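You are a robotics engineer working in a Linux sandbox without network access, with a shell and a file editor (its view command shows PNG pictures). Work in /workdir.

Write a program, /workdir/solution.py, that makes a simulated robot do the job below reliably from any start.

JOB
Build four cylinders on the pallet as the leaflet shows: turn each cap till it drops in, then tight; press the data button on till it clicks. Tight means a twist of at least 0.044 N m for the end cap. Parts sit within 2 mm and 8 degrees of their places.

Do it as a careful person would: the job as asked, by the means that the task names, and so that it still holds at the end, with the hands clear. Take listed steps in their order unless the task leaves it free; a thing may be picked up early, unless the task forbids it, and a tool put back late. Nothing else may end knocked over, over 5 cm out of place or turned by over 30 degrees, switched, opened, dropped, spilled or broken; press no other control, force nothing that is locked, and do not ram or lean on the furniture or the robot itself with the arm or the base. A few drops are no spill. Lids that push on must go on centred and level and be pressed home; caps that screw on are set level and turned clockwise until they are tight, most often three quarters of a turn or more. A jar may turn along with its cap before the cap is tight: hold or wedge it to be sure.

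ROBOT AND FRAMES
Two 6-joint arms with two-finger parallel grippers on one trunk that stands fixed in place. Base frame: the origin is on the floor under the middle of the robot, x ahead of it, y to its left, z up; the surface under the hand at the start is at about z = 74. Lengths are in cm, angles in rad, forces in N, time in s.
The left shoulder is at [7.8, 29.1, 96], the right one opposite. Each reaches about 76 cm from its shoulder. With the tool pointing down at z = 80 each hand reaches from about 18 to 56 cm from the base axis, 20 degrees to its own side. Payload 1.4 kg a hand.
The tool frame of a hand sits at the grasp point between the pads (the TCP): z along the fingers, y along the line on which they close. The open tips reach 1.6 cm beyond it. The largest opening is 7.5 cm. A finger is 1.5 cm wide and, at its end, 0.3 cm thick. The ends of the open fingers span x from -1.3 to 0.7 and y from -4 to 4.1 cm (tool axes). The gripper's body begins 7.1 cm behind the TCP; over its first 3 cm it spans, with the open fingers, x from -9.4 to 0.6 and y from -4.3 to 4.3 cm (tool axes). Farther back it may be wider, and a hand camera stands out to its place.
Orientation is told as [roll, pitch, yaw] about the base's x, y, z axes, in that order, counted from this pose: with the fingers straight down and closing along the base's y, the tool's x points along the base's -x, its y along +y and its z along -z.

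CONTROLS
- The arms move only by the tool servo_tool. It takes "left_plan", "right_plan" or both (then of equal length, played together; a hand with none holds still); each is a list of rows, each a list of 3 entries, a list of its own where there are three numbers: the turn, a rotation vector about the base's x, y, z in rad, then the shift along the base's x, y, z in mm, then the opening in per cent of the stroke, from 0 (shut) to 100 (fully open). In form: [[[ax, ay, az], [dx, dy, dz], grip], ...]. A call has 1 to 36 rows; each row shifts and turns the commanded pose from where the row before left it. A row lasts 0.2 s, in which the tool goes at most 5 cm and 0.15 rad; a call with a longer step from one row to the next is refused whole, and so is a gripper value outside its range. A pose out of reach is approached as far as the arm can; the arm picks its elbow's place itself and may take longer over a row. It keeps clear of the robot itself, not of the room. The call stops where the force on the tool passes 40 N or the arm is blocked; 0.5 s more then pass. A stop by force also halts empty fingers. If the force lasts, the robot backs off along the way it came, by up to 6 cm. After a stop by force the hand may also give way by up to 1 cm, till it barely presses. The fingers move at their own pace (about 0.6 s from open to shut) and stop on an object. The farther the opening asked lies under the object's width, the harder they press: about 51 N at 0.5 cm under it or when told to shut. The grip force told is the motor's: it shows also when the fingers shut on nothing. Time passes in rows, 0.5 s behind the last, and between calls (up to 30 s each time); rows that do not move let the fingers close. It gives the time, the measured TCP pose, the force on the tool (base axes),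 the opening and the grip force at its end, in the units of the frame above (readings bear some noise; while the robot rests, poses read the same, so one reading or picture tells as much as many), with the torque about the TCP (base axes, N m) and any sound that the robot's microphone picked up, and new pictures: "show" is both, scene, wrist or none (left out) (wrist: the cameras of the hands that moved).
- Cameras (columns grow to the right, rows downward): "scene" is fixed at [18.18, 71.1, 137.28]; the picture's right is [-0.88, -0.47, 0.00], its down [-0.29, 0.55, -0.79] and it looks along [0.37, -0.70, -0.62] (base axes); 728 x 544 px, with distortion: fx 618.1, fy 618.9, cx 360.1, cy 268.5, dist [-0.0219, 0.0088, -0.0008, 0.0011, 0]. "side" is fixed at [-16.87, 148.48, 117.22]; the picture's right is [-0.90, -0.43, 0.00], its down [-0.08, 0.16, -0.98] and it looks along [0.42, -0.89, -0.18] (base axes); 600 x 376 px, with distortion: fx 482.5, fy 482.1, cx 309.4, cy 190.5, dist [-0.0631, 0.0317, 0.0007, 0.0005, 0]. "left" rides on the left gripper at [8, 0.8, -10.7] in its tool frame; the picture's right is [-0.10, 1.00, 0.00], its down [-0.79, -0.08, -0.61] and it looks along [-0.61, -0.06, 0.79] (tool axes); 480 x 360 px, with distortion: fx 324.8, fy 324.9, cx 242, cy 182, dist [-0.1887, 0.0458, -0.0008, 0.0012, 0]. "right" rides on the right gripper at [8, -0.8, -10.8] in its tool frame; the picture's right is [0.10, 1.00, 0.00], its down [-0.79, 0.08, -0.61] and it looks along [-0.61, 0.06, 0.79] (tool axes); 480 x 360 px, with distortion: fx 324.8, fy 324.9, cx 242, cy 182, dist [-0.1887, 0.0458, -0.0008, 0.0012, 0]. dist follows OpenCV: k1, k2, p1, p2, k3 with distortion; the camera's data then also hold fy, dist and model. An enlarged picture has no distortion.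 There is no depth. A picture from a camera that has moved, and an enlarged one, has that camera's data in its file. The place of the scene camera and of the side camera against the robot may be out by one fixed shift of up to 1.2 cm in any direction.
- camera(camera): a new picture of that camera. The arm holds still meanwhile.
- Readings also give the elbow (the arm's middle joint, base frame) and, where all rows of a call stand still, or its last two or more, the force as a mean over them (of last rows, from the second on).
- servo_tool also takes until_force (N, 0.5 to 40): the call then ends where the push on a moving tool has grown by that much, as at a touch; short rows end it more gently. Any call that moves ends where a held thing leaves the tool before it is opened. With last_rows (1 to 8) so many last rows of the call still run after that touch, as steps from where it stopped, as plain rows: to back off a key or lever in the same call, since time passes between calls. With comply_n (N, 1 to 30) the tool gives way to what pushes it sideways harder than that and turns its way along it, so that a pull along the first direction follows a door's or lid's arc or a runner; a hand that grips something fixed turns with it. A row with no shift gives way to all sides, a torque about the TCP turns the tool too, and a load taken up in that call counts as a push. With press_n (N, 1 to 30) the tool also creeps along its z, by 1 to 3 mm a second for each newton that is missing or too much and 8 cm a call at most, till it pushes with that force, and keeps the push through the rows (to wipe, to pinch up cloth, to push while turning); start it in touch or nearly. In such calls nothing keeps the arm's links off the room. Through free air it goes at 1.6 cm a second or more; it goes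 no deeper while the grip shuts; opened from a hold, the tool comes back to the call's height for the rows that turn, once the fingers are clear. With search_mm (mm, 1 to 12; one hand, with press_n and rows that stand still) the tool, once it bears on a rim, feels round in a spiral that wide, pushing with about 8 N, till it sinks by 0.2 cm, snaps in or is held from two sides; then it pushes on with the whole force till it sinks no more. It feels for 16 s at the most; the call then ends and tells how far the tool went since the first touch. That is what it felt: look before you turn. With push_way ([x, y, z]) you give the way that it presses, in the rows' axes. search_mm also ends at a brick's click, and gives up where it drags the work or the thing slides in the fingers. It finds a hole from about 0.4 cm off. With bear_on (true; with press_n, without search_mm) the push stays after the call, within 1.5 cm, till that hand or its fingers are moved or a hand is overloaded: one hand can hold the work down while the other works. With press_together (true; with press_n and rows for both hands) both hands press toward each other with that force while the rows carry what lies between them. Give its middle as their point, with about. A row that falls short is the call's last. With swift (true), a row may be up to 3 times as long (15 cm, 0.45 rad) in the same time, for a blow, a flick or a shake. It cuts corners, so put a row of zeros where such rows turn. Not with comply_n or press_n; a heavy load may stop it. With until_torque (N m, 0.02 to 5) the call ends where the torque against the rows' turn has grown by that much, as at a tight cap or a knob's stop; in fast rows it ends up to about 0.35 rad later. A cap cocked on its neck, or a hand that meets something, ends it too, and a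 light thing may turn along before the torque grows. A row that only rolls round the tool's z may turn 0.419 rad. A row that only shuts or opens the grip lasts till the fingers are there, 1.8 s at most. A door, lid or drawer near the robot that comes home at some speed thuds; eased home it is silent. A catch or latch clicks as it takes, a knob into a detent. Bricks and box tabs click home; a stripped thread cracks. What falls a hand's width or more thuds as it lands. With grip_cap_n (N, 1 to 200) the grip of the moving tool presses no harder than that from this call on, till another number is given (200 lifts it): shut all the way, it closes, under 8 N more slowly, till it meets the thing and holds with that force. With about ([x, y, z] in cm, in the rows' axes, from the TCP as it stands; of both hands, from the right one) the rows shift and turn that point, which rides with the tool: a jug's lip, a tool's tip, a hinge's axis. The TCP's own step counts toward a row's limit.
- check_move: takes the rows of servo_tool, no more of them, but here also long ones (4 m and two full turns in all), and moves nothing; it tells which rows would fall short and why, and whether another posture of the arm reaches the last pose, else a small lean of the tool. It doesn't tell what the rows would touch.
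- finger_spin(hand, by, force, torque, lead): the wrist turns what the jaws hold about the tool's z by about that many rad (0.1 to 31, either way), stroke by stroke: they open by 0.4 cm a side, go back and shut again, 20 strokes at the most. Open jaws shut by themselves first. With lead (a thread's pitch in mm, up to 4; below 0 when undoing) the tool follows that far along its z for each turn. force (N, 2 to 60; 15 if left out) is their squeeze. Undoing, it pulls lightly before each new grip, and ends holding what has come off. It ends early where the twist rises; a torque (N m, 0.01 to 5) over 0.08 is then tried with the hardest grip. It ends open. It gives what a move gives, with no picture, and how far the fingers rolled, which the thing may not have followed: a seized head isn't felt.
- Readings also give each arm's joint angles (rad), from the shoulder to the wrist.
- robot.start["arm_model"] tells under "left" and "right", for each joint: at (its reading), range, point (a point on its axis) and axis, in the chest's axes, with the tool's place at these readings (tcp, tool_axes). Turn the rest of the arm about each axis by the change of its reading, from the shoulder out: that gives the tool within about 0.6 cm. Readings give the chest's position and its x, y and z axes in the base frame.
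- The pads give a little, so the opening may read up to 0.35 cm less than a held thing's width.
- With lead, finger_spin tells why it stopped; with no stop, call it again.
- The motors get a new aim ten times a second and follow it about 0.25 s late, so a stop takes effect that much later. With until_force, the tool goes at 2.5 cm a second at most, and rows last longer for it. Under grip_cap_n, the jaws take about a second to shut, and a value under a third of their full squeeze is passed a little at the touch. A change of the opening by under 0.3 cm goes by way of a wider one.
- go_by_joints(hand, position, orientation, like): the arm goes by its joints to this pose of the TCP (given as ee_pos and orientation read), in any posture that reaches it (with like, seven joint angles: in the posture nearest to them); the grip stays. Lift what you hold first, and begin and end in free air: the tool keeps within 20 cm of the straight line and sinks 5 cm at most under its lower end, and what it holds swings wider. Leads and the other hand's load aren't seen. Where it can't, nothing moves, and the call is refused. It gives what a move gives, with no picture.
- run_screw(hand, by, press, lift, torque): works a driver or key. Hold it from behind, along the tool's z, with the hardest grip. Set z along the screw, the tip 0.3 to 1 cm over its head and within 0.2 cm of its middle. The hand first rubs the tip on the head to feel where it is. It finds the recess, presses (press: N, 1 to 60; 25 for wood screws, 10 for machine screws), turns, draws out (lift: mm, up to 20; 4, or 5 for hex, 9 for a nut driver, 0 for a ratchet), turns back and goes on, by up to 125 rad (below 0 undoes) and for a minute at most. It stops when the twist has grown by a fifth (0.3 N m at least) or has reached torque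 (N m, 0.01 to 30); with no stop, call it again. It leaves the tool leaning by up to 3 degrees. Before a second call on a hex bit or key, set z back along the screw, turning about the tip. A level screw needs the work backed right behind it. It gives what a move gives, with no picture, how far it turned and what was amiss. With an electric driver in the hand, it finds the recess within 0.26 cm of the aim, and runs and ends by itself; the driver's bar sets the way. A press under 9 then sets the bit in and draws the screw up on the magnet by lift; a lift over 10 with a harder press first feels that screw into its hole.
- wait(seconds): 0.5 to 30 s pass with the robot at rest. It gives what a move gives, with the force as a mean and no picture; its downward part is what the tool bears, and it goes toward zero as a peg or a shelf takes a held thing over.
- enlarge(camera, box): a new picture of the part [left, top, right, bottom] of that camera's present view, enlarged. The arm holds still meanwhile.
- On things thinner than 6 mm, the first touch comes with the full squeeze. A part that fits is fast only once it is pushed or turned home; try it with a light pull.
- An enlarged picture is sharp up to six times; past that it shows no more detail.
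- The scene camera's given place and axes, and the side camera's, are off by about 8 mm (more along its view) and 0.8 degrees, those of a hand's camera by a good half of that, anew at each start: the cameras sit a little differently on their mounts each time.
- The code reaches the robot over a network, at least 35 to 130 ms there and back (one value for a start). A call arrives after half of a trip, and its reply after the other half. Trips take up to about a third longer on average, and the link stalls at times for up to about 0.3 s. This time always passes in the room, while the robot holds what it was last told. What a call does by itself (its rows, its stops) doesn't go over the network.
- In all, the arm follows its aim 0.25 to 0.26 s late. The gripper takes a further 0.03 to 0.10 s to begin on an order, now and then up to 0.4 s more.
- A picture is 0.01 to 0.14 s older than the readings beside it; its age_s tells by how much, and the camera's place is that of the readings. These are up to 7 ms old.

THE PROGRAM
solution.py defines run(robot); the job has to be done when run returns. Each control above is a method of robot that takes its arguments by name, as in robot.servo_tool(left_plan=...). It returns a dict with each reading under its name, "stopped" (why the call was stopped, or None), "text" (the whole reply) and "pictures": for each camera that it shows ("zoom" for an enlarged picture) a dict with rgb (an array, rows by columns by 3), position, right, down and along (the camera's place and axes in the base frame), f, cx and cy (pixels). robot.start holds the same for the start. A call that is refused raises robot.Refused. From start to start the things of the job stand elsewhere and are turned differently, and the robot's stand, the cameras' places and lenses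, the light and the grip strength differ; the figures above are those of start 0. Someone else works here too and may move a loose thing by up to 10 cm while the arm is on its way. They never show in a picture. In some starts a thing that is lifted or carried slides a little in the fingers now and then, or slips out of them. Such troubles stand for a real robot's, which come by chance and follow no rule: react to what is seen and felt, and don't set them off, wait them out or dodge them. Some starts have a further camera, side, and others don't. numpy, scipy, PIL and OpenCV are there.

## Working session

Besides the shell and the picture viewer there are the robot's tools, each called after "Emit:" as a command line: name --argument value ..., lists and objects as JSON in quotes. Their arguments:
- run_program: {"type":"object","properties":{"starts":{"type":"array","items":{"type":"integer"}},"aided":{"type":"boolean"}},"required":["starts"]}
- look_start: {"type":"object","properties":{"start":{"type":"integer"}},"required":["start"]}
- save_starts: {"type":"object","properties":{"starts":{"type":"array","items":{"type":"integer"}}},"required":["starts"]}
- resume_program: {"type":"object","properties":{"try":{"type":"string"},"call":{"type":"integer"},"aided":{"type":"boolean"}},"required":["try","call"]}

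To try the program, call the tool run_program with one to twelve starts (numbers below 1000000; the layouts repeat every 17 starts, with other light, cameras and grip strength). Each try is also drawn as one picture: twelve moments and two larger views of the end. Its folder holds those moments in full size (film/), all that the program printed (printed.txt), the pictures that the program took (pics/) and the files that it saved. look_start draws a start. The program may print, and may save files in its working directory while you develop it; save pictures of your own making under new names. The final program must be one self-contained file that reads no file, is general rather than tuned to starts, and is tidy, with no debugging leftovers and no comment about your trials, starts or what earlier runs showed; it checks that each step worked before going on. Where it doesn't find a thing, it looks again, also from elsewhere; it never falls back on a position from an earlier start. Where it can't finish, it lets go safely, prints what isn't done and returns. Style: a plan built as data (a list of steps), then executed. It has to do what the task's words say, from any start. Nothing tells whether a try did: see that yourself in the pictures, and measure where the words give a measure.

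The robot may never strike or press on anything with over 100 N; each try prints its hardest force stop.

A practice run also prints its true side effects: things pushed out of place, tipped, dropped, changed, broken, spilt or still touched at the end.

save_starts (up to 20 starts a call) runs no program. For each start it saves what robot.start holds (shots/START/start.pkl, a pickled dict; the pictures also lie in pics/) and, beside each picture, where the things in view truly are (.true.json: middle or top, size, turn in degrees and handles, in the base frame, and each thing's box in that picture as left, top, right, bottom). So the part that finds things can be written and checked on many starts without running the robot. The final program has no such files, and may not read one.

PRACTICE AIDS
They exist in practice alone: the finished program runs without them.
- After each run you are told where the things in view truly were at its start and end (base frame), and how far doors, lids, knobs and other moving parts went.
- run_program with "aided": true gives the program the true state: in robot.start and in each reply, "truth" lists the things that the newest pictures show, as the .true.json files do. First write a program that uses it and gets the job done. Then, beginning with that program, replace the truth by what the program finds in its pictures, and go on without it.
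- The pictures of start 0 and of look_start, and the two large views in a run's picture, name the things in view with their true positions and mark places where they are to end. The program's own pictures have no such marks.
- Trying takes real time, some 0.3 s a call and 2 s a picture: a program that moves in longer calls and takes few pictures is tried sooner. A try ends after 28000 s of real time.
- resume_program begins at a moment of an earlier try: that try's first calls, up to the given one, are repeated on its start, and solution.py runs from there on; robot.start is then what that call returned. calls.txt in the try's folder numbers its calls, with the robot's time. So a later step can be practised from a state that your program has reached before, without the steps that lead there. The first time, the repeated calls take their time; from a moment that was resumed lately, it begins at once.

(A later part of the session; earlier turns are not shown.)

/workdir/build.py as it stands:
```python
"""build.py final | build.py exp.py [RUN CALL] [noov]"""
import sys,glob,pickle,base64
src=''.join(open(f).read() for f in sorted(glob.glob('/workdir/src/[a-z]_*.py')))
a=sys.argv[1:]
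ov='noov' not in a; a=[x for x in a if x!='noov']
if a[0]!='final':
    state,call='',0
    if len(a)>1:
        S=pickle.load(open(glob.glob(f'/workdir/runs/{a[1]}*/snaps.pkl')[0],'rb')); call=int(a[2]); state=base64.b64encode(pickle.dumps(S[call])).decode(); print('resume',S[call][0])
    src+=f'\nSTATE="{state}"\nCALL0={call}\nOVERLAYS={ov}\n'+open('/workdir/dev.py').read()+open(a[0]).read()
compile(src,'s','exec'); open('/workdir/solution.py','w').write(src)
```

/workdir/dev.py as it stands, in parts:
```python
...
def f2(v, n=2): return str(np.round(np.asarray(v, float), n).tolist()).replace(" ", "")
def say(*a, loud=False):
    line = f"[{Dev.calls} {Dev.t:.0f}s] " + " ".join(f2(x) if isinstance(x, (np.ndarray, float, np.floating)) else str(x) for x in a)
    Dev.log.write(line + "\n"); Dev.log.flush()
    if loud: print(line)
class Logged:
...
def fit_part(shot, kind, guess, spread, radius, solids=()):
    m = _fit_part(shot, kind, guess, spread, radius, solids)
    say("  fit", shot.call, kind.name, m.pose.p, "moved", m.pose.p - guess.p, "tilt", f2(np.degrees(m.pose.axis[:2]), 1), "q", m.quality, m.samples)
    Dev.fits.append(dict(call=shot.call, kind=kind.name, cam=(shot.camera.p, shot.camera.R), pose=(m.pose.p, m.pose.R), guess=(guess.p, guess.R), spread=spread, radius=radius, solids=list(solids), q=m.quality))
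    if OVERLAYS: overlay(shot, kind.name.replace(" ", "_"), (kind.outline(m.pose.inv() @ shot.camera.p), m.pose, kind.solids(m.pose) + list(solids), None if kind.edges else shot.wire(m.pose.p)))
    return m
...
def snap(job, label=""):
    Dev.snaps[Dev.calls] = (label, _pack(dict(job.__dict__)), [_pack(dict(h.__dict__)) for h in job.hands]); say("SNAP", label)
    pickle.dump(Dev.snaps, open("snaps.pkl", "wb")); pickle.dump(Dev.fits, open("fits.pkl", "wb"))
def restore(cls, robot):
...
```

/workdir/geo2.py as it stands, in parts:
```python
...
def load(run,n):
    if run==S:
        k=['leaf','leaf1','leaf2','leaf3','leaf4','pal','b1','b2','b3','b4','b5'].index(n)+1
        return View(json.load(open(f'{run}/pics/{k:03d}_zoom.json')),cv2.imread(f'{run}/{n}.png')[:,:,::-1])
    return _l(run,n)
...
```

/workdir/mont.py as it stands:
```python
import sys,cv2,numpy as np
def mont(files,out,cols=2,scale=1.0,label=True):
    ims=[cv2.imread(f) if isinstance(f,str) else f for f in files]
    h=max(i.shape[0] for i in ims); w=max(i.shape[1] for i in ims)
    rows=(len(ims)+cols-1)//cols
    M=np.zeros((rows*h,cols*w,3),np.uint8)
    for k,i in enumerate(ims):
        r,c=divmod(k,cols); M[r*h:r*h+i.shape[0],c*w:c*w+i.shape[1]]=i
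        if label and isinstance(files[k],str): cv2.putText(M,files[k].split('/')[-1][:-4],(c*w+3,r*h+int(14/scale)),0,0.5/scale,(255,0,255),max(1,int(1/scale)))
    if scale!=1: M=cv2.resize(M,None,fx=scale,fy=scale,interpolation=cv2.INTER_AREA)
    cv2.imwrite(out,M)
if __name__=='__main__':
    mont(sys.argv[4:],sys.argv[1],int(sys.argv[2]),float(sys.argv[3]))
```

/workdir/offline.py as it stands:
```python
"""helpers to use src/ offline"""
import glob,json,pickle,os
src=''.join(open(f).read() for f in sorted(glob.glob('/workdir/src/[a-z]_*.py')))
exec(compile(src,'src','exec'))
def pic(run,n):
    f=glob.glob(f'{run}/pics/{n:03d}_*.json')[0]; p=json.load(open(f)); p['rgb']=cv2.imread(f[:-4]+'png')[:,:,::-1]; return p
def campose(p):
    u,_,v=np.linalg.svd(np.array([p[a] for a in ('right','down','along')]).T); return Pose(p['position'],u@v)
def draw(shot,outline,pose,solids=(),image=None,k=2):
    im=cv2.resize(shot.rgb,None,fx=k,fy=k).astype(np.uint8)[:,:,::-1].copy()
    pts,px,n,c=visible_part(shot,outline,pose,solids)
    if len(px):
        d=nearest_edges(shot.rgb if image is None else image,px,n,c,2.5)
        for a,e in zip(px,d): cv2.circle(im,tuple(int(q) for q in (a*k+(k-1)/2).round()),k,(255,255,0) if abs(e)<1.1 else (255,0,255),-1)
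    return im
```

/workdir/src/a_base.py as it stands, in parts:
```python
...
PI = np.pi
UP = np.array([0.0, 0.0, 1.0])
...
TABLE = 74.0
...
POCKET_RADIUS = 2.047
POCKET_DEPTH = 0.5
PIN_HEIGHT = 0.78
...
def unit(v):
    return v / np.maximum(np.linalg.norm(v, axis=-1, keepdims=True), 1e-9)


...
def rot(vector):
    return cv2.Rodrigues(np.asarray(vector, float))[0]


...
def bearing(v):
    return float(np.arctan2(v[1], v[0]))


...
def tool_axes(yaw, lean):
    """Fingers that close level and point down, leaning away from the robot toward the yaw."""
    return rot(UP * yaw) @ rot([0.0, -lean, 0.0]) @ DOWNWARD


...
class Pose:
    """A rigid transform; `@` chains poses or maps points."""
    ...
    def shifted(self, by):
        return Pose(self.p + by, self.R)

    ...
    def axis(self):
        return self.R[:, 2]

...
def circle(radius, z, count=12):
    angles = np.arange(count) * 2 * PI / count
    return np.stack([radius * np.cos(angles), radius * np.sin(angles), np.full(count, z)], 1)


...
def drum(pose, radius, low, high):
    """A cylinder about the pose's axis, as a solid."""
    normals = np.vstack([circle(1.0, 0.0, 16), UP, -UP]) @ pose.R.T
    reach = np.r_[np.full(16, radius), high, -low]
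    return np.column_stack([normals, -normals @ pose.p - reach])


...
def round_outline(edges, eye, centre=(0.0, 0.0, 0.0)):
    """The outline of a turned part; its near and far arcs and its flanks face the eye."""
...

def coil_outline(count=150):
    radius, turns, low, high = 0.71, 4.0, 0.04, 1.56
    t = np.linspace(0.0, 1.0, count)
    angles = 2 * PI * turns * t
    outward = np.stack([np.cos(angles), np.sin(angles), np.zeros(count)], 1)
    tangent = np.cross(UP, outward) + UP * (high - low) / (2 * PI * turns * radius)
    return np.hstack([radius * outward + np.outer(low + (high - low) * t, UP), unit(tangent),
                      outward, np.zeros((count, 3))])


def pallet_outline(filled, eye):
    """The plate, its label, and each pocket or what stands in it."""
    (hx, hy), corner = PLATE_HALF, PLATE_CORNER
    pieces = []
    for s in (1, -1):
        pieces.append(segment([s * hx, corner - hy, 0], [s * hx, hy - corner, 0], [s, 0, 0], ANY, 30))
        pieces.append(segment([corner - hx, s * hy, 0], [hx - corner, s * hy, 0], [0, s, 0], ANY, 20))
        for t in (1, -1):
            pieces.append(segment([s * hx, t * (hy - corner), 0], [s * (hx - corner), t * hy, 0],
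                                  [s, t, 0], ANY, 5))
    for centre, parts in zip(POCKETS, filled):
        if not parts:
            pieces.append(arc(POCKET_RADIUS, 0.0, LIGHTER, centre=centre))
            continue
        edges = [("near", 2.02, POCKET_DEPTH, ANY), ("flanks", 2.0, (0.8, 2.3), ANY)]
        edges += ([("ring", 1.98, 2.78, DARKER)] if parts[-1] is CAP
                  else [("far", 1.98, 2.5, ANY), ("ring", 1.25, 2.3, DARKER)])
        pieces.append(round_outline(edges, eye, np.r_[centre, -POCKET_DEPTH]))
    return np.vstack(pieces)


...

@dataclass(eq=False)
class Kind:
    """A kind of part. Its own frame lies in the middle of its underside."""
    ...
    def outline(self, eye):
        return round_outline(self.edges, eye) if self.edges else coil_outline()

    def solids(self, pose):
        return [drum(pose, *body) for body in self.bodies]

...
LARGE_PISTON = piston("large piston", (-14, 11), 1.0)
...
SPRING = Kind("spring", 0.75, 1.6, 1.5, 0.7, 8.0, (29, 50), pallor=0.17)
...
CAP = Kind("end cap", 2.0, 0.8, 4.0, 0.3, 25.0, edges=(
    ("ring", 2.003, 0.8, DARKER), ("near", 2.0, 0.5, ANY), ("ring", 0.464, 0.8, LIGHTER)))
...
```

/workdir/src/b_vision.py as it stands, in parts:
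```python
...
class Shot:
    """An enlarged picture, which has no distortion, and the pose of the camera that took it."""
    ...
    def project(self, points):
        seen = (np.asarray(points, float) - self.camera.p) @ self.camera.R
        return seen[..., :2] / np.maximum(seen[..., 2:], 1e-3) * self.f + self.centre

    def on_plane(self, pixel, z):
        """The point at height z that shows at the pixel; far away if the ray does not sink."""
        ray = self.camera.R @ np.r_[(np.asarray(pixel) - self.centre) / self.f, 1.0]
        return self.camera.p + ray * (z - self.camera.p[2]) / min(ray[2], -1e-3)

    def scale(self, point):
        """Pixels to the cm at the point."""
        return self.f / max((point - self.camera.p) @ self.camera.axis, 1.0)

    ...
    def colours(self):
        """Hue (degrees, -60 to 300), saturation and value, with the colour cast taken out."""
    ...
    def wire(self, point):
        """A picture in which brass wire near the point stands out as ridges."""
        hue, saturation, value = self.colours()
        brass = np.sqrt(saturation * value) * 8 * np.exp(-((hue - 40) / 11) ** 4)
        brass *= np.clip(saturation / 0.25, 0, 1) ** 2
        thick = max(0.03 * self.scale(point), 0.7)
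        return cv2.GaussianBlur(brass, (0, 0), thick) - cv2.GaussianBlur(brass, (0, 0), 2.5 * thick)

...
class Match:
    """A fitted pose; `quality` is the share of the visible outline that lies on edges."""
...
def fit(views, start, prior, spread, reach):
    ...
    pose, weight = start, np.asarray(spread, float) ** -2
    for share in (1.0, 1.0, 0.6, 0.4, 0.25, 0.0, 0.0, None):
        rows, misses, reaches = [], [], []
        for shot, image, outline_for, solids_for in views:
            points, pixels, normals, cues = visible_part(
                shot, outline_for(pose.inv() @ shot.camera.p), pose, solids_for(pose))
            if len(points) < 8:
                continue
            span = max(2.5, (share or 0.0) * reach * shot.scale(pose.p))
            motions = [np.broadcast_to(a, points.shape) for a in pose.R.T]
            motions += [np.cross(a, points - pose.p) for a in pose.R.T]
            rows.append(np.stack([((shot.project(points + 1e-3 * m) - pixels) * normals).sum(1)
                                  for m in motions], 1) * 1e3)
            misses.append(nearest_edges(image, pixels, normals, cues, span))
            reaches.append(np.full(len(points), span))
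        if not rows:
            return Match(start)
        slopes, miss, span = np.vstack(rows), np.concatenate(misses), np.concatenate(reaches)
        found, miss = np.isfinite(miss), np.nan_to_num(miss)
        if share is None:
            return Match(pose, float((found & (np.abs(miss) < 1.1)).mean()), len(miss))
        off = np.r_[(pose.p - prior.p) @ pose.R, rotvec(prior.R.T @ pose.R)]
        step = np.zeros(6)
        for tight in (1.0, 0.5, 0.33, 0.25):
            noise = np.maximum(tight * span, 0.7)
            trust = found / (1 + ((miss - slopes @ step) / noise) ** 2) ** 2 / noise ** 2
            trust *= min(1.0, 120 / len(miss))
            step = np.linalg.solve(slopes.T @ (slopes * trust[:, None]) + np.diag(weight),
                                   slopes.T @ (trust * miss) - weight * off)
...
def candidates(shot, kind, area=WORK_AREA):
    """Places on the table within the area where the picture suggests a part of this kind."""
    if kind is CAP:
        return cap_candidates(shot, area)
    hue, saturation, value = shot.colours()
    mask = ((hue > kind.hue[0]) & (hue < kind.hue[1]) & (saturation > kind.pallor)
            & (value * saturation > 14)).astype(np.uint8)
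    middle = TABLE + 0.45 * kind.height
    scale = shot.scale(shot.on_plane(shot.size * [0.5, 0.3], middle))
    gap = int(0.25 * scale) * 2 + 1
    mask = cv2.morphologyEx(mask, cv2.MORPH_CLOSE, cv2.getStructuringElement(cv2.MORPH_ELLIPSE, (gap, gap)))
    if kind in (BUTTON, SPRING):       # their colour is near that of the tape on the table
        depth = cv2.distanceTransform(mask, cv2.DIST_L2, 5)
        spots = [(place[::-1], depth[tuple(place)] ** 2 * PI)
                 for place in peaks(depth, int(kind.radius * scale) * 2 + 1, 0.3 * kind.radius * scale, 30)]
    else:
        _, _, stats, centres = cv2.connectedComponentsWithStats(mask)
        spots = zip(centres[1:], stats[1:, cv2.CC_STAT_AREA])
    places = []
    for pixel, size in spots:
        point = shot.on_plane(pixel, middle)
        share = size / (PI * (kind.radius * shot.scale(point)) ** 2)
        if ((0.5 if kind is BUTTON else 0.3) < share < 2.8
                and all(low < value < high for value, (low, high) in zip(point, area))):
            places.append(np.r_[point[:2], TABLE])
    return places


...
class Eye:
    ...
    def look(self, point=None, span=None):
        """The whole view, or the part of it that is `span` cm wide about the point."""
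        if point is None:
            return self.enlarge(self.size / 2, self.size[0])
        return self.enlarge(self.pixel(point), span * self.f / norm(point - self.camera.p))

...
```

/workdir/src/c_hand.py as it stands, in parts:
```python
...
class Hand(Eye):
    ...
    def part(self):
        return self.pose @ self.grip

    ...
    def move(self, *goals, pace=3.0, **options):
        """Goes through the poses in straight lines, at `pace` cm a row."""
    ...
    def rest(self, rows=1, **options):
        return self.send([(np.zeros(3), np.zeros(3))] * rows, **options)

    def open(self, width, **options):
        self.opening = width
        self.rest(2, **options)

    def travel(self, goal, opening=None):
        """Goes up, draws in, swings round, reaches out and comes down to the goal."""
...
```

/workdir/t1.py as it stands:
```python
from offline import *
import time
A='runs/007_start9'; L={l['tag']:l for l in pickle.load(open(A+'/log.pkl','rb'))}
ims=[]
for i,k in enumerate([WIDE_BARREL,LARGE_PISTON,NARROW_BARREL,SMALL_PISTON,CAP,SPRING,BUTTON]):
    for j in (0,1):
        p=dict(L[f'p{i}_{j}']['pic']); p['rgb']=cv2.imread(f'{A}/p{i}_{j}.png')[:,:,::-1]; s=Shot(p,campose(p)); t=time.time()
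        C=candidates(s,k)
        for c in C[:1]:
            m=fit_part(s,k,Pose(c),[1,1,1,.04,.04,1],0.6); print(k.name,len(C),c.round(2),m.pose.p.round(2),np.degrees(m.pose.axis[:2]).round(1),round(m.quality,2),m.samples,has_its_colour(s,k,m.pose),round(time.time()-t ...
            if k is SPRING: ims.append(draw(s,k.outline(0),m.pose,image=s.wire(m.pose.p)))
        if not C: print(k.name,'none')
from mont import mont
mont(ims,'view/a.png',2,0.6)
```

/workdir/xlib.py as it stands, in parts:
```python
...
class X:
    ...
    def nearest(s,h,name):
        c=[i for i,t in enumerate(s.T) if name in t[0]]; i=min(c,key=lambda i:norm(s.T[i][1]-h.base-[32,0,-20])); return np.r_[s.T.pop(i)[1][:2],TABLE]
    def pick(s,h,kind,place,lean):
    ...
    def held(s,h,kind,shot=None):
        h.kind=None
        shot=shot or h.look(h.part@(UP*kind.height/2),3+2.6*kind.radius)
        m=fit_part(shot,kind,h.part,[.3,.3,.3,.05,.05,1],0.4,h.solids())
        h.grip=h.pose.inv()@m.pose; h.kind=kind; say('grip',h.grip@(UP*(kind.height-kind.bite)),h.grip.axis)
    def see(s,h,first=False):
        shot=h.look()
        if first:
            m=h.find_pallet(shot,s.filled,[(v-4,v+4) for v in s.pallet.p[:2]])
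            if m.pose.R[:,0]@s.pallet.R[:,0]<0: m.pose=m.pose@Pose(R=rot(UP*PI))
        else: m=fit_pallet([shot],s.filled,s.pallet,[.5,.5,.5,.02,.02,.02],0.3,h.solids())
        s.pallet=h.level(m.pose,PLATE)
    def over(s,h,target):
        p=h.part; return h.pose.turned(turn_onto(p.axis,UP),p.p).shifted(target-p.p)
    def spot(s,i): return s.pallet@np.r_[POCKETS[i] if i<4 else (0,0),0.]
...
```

Emit:
resume_program --try "009_start1" --call 40

```text
start 1: the program ran to its end; ended at 41 s after 11 calls; force stops 0; side effects: none; picture: runs/010_start1/film.png
truly, at the start (base frame, cm): workpiece pallet middle [38.8, 2.5, 76.4], turned 180.0 degrees; wide-bore barrel middle [59.3, 31.4, 75.2], turned 114.0 degrees; large piston middle [27.4, 3.2, 75.1], turned -11.0 degrees; coil spring middle [41.3, -16.9, 74.8], turned -116.0 degrees; narrow-bore barrel middle [49.9, -1.1, 75.2], turned -154.0 degrees; small piston middle [31.2, 21.0, 75.1], turned -62.0 degrees; coil spring middle [24.6, 10.5, 74.8], turned -156.0 degrees; wide-bore barrel middle [39.2, 24.8, 75.2], turned 6.0 degrees; large piston middle [35.5, 16.1, 75.1], turned -171.0 degrees; coil spring middle [52.3, -24.5, 74.8], turned -53.0 degrees; narrow-bore barrel middle [31.3, 35.1, 75.2], turned 41.0 degrees; small piston middle [48.7, 14.5, 75.1], turned -66.0 degrees; coil spring middle [24.4, -4.3, 74.8], turned -3.0 degrees; end cap middle [41.7, -29.7, 74.4], turned 56.0 degrees; end cap middle [25.6, -10.3, 74.4], turned 16.0 degrees; end cap middle [27.9, -26.3, 74.4], turned 64.0 degrees
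truly, at the end (base frame, cm): workpiece pallet middle [38.8, 2.5, 76.4], turned 180.0 degrees; wide-bore barrel middle [59.3, 31.4, 75.2], turned 114.0 degrees; large piston middle [27.4, 3.2, 75.1], turned -11.0 degrees; coil spring middle [41.3, -16.9, 74.8], turned -116.0 degrees; narrow-bore barrel middle [49.9, -1.1, 75.2], turned -154.0 degrees; small piston middle [31.2, 21.0, 75.1], turned -62.0 degrees; coil spring middle [24.6, 10.5, 74.8], turned -156.0 degrees; wide-bore barrel middle [42.1, 8.0, 78.7], turned -17.0 degrees; large piston middle [35.5, 16.1, 75.1], turned -171.0 degrees; coil spring middle [52.3, -24.5, 74.8], turned -53.0 degrees; narrow-bore barrel middle [31.3, 35.1, 75.2], turned 41.0 degrees; small piston middle [48.7, 14.5, 75.1], turned -66.0 degrees; coil spring middle [24.4, -4.3, 74.8], turned -3.0 degrees; end cap middle [41.7, -29.7, 74.4], turned 56.0 degrees; end cap middle [25.6, -10.3, 74.4], turned 16.0 degrees; end cap middle [27.9, -26.3, 74.4], turned 64.0 degrees
[44 37s] off [0.04,-0.05,-0.59] [3.04,-0.82] [0.7, -0.3, 0.6]
[48 40s] off [0.1,-0.08,-0.87] [0.37,-0.15] [0.5, 0.6, 1.7]
[51 41s] free [0.09,-0.01,-0.76]
```

```bash
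cd /workdir/runs/010_start1; cut -c1-420 log.txt; head -50 calls.txt | tail -12; python3 ../../mont.py ../../view/a.png 2 0.62 o*barrel.jpg o050*
```

```text
[42 37s]     l 4 d [0.0,0.0,0.0] w [0.0,0.0,0.0] -> [41.74,6.87,80.66] F [-0.7,0.2,8.7] T [0.01,-0.03,-0.01] g 3.94 21.5 {'press_n': 8, 'search_mm': 4, 'push_way': [0, 0, -1]} the left tool went since the first touch: [0.2, -0.08, -0.47] | stopped in row 4 (left hand): it sank and bears again, or is held from two sides; the commanded pose is now the measured one
[43 37s]   fit 43 pallet [38.53,1.33,78.21] moved [-0.0,-0.01,0.09] yaw -178.69 tilt [-0.3,-0.2] q 0.94 206
[44 37s]   fit 44 wide-bore barrel [41.73,6.84,77.53] moved [-0.21,0.13,0.12] tilt [3.0,-0.8] q 0.43 149
[44 37s] grip [0.19,0.0,1.27] [-0.26,0.01,-0.97]
[44 37s] off [0.04,-0.05,-0.59] [3.04,-0.82] [0.7, -0.3, 0.6]
[44 37s] SNAP searched
[45 39s]     l 2 d [0.0,0.0,0.0] w [0.0,0.0,0.0] -> [41.73,6.86,80.63] F [-0.2,-0.1,0.0] T [-0.02,0.03,-0.01] g 5.02 0.1  
[46 40s]     l 2 d [0.0,0.0,0.0] w [0.0,0.0,0.0] -> [41.73,6.86,80.63] F [-0.2,-0.1,0.5] T [0.04,0.01,0.01] g 5.02 0.0  
[47 40s]   fit 47 pallet [38.52,1.31,78.09] moved [-0.01,-0.01,-0.03] yaw -178.68 tilt [0.1,-0.0] q 0.96 184
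[48 40s]   fit 48 wide-bore barrel [41.78,6.8,77.25] moved [0.06,-0.03,-0.27] tilt [0.4,-0.1] q 0.83 168
[48 40s] grip [0.25,-0.0,1.53] [-0.22,-0.01,-0.98]
[48 40s] off [0.1,-0.08,-0.87] [0.37,-0.15] [0.5, 0.6, 1.7]
[49 41s]     l 5 d [0.0,0.0,4.0] w [0.0,0.0,0.0] -> [41.65,6.89,83.95] F [-0.8,0.7,-1.7] T [0.01,-0.04,0.03] g 5.02 0.1  
[50 41s]   fit 50 pallet [38.53,1.22,78.07] moved [0.02,-0.09,-0.05] yaw -178.62 tilt [0.2,0.8] q 0.84 327
[51 41s]   fit 51 wide-bore barrel [41.8,6.87,77.36] moved [0.02,0.06,0.11] tilt [0.2,-0.9] q 0.81 168
[51 41s] free [0.09,-0.01,-0.76]
[51 41s] SNAP released
39 31.0 s enlarge
40 31.1 s enlarge
41 32.2 s wait
42 37.2 s servo_tool
43 37.3 s enlarge
44 37.4 s enlarge
45 38.6 s servo_tool
46 39.6 s servo_tool
47 39.6 s enlarge
48 39.7 s enlarge
49 41.3 s servo_tool
50 41.4 s enlarge
```

View /workdir/view/a.png

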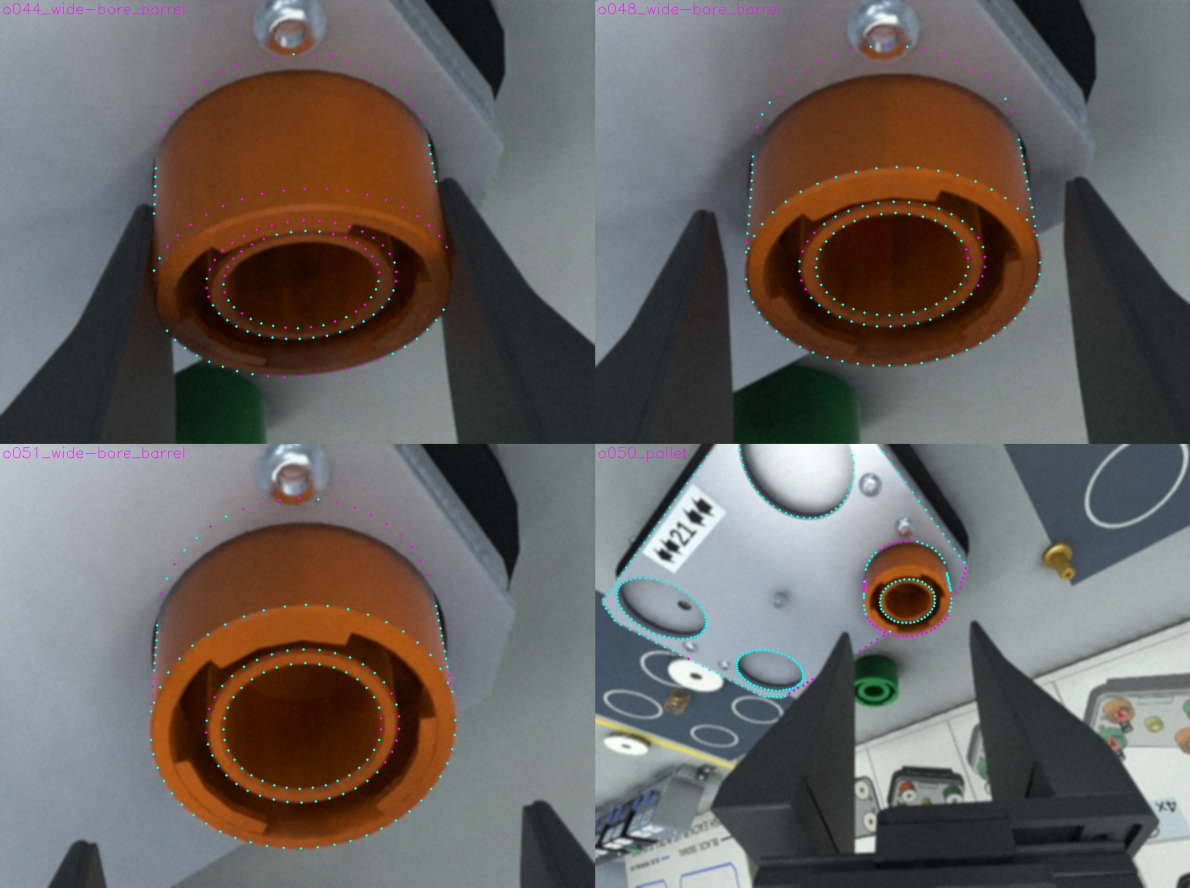

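```bash
cd /workdir
cd runs/007_start9; python3 ../../mont.py ../../view/a.png 2 1.2 p5_0.png p5_1.png
```

```text
(no output)
```

View /workdir/view/a.png

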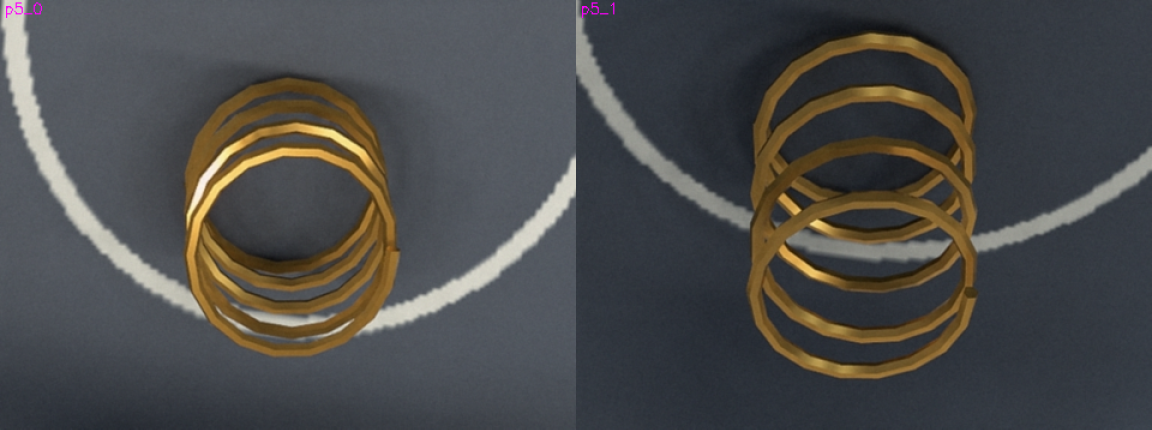

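```bash
cd /workdir; cat > t4.py <<'E'
from offline import *
from scipy.optimize import minimize
from mont import mont
A='runs/007_start9'; L={l['tag']:l for l in pickle.load(open(A+'/log.pkl','rb'))}
def wire(s,point):
    hue,sat,val=s.colours()
    brass=100*np.exp(-((hue-40)/13)**4)*np.clip(sat/0.45,0,1)**2
    t=max(0.028*s.scale(point),0.7)
    return cv2.GaussianBlur(brass,(0,0),t)-cv2.GaussianBlur(brass,(0,0),2.5*t)
def helix(r,turns,lo,hi,n=300):
    t=np.linspace(0,1,n); a=2*PI*turns*t
    return np.stack([r*np.cos(a),r*np.sin(a),lo+(hi-lo)*t],1)
ims=[]
for j,px in ((0,(243,182)),(1,(240,172))):
    p=dict(L[f'p5_{j}']['pic']); p['rgb']=cv2.imread(f'{A}/p5_{j}.png')[:,:,::-1]; s=Shot(p,campose(p))
    c=s.on_plane(px,TABLE+.8); W=wire(s,c).astype(np.float32)
    from scipy.ndimage import map_coordinates
    def pose(x): return Pose(c+x[:3],rot([x[3],x[4],0])@rot(UP*x[5]))
    def cost(x,W):
        u=s.project(pose(x)@helix(.71,x[6],-x[7],x[7])); return -map_coordinates(W,u[:,::-1].T,order=1,mode='nearest').mean()
    best=None
    for sp in np.arange(8)*PI/4:
        x=np.array([0,0,0,0,0,sp,4,.76])
        for sg in(4,0):
            Wb=cv2.GaussianBlur(W,(0,0),sg) if sg else W
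            r=minimize(cost,x,args=(Wb,),method='Powell',options=dict(xtol=1e-3,direc=np.diag([.05,.05,.05,.02,.02,.2,.05,.02]))); x=r.x
        if best is None or r.fun<best.fun: best=r
    x=best.x; print(best.fun,x.round(3),np.degrees(x[3:5]).round(1),s.scale(c))
    im=np.clip(W*3+100,0,255).astype(np.uint8); im=cv2.cvtColor(im,cv2.COLOR_GRAY2BGR)
    for q in s.project(pose(x)@helix(.71,x[6],-x[7],x[7])): cv2.circle(im,tuple(int(round(a)) for a in q),1,(0,0,255),-1)
    ims.append(im)
mont(ims,'view/a.png',2,1.2)
E
python3 t4.py
```

```text
-16.751453 [-0.411 -0.132  1.118 -0.054  0.11   4.952  4.274  0.731] [-3.1  6.3] 108.97875252342776
-28.93418 [-0.037 -0.017 -0.011 -0.034  0.035  2.043  3.219  0.698] [-1.9  2. ] 123.39351766680134
```

View /workdir/view/a.png

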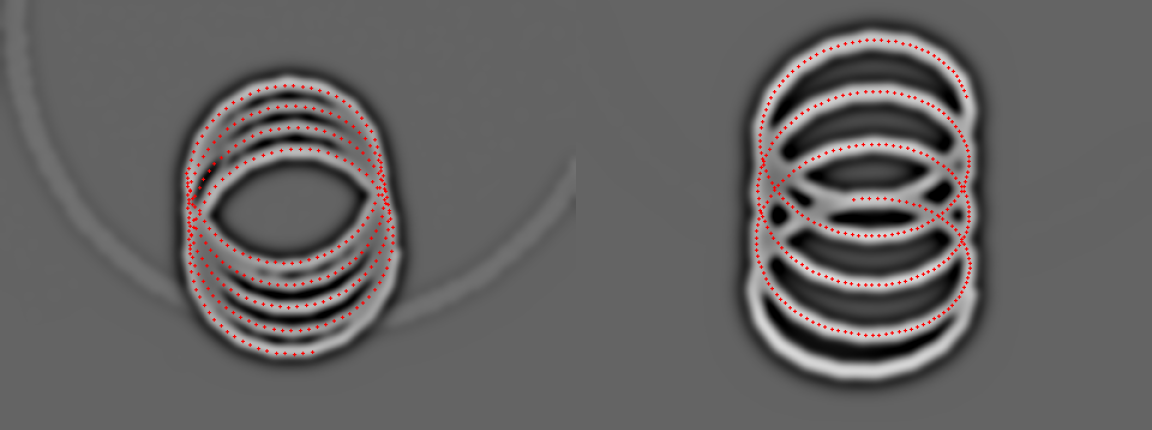

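```bash
cd /workdir; python3 - <<'E'
s=open('src/a_base.py').read()
a=s.index('def coil_outline'); b=s.index('def pallet_outline')
s=s[:a]+'''def coil_outline(count=160):
    """The spring's wire: three and a half rising turns, and a level half turn at either end."""
    turns = np.linspace(0.0, 4.5, count)
    outward = np.stack([np.cos(2 * PI * turns), np.sin(2 * PI * turns), np.zeros(count)], 1)
    points = 0.705 * outward + np.outer(np.interp(turns, [0.5, 4.0], [0.04, 1.56]), UP)
    return np.hstack([points, unit(np.gradient(points, axis=0)), outward, np.zeros((count, 3))])


'''+s[b:]
s=s.replace("POCKET_DEPTH = 0.5","POCKET_DEPTH = 0.68")
open('src/a_base.py','w').write(s)
s=open('src/b_vision.py').read()
a=s.index("        hue, saturation, value = self.colours()\n        brass"); b=s.index("        return cv2.GaussianBlur(brass")
s=s[:a]+'''        hue, saturation, _ = self.colours()
        brass = 100 * np.exp(-((hue - 40) / 12) ** 4) * np.clip(saturation / 0.45, 0, 1) ** 2
        thick = max(0.028 * self.scale(point), 0.7)
'''+s[b:]
s=s.replace("gap = int(0.25 * scale) * 2 + 1","gap = int((0.6 if kind is SPRING else 0.25) * scale) * 2 + 1")
s=s.replace("""            return Match(pose, float((found & (np.abs(miss) < 1.1)).mean()), len(miss))""","""            return Match(pose, float((found & (np.abs(miss) < 0.45 * span)).mean()), len(miss))""")
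s=s.replace("span = max(2.5, (share or 0.0) * reach * shot.scale(pose.p))","span = max(2.5, max((share or 0.0) * reach, 0.04) * shot.scale(pose.p))")
open('src/b_vision.py','w').write(s)
E
python3 t1.py
```

```text
wide-bore barrel 2 [37.46 26.42 74.  ] [37.4  26.5  73.66] [ 1.1 -1.9] 0.96 167 True 0.07
wide-bore barrel 2 [37.79 26.37 74.  ] [37.76 26.41 73.43] [ 0.9 -0.9] 0.95 148 True 0.08
large piston 1 [27.9  19.52 74.  ] [28.24 19.3  73.45] [-0.2 -1. ] 0.95 85 True 0.07
large piston 1 [27.93 19.36 74.  ] [28.56 19.01 73.41] [-0.1 -0.8] 0.99 68 True 0.07
narrow-bore barrel 1 [44.06 19.76 74.  ] [44.06 19.81 73.86] [ 0.1 -1.4] 0.9 161 True 0.07
narrow-bore barrel 1 [44.54 19.55 74.  ] [44.38 19.65 73.57] [ 0.6 -1. ] 0.97 144 True 0.07
small piston 1 [23.13 17.84 74.  ] [23.4  17.59 73.48] [-0.6 -0.7] 0.97 77 True 0.05
small piston 1 [23.35 17.65 74.  ] [23.7  17.39 73.36] [-0.  -0.7] 0.98 62 True 0.04
end cap 1 [ 41.1 -18.   74. ] [ 40.97 -17.97  74.6 ] [2.1 2. ] 0.99 93 True 0.33
end cap 1 [ 40.6 -18.2  74. ] [ 40.82 -18.11  73.91] [1.3 2.3] 1.0 49 True 0.29
spring 1 [ 40.71 -27.11  74.  ] [ 40.24 -27.16  74.88] [2.9 1.2] 0.74 160 True 0.22
spring 1 [ 40.65 -27.03  74.  ] [ 40.05 -27.17  74.07] [1.7 1.8] 0.87 160 True 0.26
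data button 1 [23.79 -7.66 74.  ] [23.59 -7.92 74.64] [0.6 2.3] 0.99 108 True 0.07
data button 1 [23.84 -7.78 74.  ] [23.6  -8.2  74.05] [-0.1  2.5] 1.0 52 True 0.06
```

View /workdir/view/a.png

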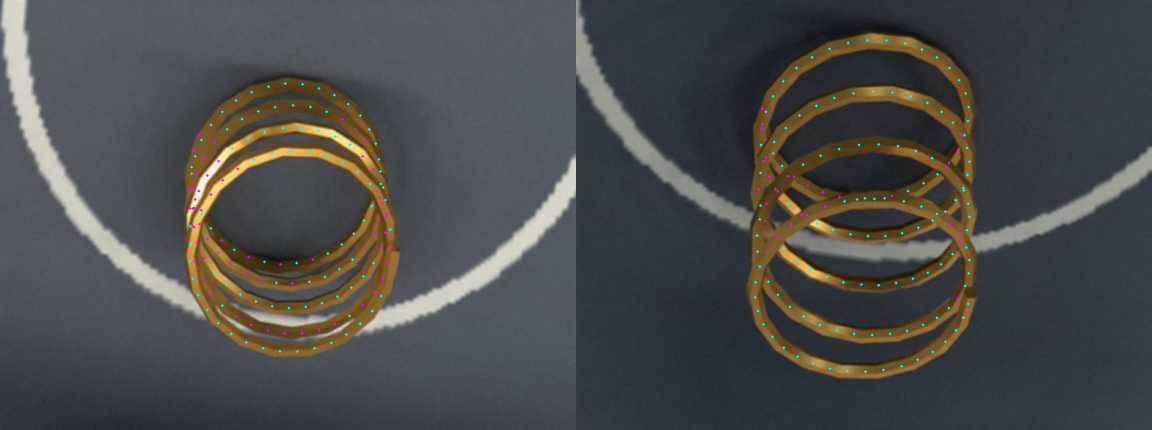

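```bash
cd /workdir; python3 - <<'E'
s=open('src/a_base.py').read()
s=s.replace("""        return round_outline(self.edges, eye) if self.edges else coil_outline()
""","""        outline = round_outline(self.edges, eye) if self.edges else coil_outline()
        outline[:, :3] *= SIZES.get(self.name, 1.0)
        return outline
""").replace("@dataclass(eq=False)\nclass Kind","SIZES = {'wide-bore barrel': 0.98, 'narrow-bore barrel': 0.98, 'large piston': 0.98, 'small piston': 0.98, 'end cap': 0.99, 'spring': 0.99, 'data button': 0.99}\n\n\n@dataclass(eq=False)\nclass Kind")
open('src/a_base.py','w').write(s)
E
cat >> xlib.py <<'E'
def barrel_seen(s,h,i,shot):
    k=s.filled[i][0]; g=Pose(s.spot(i)-UP*POCKET_DEPTH)
    extra=[drum(s.pallet,20,-3,0)]+([drum(g,0.45,0,2.8)] if len(s.filled[i])>1 else [])
    return fit_part(shot,k,g,[.1,.1,.1,.01,.01,1],0.2,h.solids()+extra).pose
def sight(s,h,i):
    s.see(h); shot=h.look(s.spot(i)+UP*2.0,7.5); b=barrel_seen(s,h,i,shot)
    say('barrel',b.p-s.spot(i))
    if h.kind: s.held(h,h.kind,shot); say(h.kind.name,'off',h.part.p-b.p,f2(np.degrees(h.part.axis[:2]),1),h.reply[h.name+'_force'],loud=True)
    return b
def bring2(s,h,i,lean,heights):
    t=s.spot(i)+UP*4.5; R=tool_axes(bearing(t-h.base),lean)
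    h.travel(Pose(t-R@h.grip.p,R)); s.see(h,True); b=sight(s,h,i)
    for z in heights:
        h.move(s.over(h,b.p+UP*z),pace=0.5); b=sight(s,h,i)
def release(s,h,i):
    h.open(h.kind.width+0.8); h.rest(2); s.filled[i].append(h.kind); h.kind=None
    h.move(h.pose.shifted(UP*3),pace=1); sight(s,h,i)
E
cat > x3.py <<'E'
def run(robot):
    robot=Logged(robot); s=restore(X,robot); h=s.hands[0]; i=s.i; lean=0.2
    s.pick(h,LARGE_PISTON,s.nearest(h,'large'),lean)
    bring2(s,h,i,lean,(2.9,2.5,1.9,1.3)); snap(s,'piston in'); release(s,h,i); snap(s,'piston done')
    s.pick(h,SPRING,s.nearest(h,'spring'),lean)
    bring2(s,h,i,lean,(3.1,2.7,2.2,1.8)); snap(s,'spring in'); release(s,h,i); snap(s,'spring done')
    s.pick(h,CAP,s.nearest(h,'cap'),lean); snap(s,'cap held')
    bring2(s,h,i,lean,(3.3,2.9)); snap(s,'cap over')
E
cat xlib.py x3.py > x.py; python3 build.py x.py 010 51
```

```text
resume released
```

Emit:
resume_program --try "010_start1" --call 51

```text
start 1: the program did not end by itself; ended at 28510 s after 37991 calls; force stops 0; side effects: wj cap is still touched; picture: runs/011_start1/film.png
truly, at the start (base frame, cm): workpiece pallet middle [38.8, 2.5, 76.4], turned 180.0 degrees; wide-bore barrel middle [59.3, 31.4, 75.2], turned 114.0 degrees; large piston middle [27.4, 3.2, 75.1], turned -11.0 degrees; coil spring middle [41.3, -16.9, 74.8], turned -116.0 degrees; narrow-bore barrel middle [49.9, -1.1, 75.2], turned -154.0 degrees; small piston middle [31.2, 21.0, 75.1], turned -62.0 degrees; coil spring middle [24.6, 10.5, 74.8], turned -156.0 degrees; wide-bore barrel middle [39.2, 24.8, 75.2], turned 6.0 degrees; large piston middle [35.5, 16.1, 75.1], turned -171.0 degrees; coil spring middle [52.3, -24.5, 74.8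], turned -53.0 degrees; narrow-bore barrel middle [31.3, 35.1, 75.2], turned 41.0 degrees; small piston middle [48.7, 14.5, 75.1], turned -66.0 degrees; coil spring middle [24.4, -4.3, 74.8], turned -3.0 degrees; end cap middle [41.7, -29.7, 74.4], turned 56.0 degrees; end cap middle [25.6, -10.3, 74.4], turned 16.0 degrees; end cap middle [27.9, -26.3, 74.4], turned 64.0 degrees
truly, at the end (base frame, cm): workpiece pallet middle [38.8, 2.5, 76.4], turned 180.0 degrees; wide-bore barrel middle [59.3, 31.4, 75.2], turned 114.0 degrees; large piston middle [27.4, 3.2, 75.1], turned -11.0 degrees; coil spring middle [41.3, -16.9, 74.8], turned -116.0 degrees; narrow-bore barrel middle [49.9, -1.1, 75.2], turned -154.0 degrees; small piston middle [31.2, 21.0, 75.1], turned -62.0 degrees; coil spring middle [24.6, 10.5, 74.8], turned -156.0 degrees; wide-bore barrel middle [42.1, 8.0, 78.7], turned -17.0 degrees; large piston middle [42.2, 8.0, 78.8], turned -165.0 degrees; coil spring middle [52.3, -24.5, 74.8], turned -53.0 degrees; narrow-bore barrel middle [31.3, 35.1, 75.2], turned 41.0 degrees; small piston middle [48.7, 14.5, 75.1], turned -66.0 degrees; coil spring middle [24.4, -4.3, 74.8], turned -3.0 degrees; end cap middle [41.7, -29.7, 74.4], turned 56.0 degrees; end cap middle [9.2, 27.6, 173.5], turned 163.0 degrees; end cap middle [27.9, -26.3, 74.4], turned 64.0 degrees
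[60 51s] width large piston 0.66
[67 56s] large piston off [0.04,-0.12,4.81] [-0.8,0.7] [-1.5, 2.2, 0.8]
[70 57s] large piston off [-0.08,-0.05,3.0] [1.0,-0.9] [1.2, -0.5, 0.8]
[73 59s] large piston off [-0.08,-0.05,2.13] [0.3,-0.7] [5.3, -4.6, 0.3]
[76 60s] large piston off [-0.05,-0.07,2.1] [0.6,-0.2] [1.8, -0.9, 1.6]
[79 61s] large piston off [-0.06,-0.06,2.14] [-0.6,0.3] [-1.8, -0.4, 5.0]
[92 74s] width spring 0.0
[98 79s] spring off [0.46,0.04,5.39] [-1.7,1.1] [-1.4, 2.0, -0.4]
[101 81s] spring off [-0.14,-0.01,3.27] [0.4,0.2] [-0.6, 1.4, 0.2]
[104 82s] spring off [0.07,-0.07,2.84] [-0.1,0.2] [1.4, -0.9, 1.2]
[107 84s] spring off [-0.01,-0.04,2.22] [-0.0,0.2] [0.0, 0.7, 1.0]
[110 85s] spring off [-0.05,0.03,1.67] [0.1,-0.2] [-6.0, 3.2, 0.5]
[123 98s] width end cap 3.86
[130 103s] end cap off [-15.42,-64.05,-18.43] [74.6,289.0] [-4.7, 0.5, 0.5]
[136 120s] end cap off [-6910814.83,-26061382.9,-5230264.02] [30326926.0,114499358.2] [-2.5, -0.3, -3.4]
```

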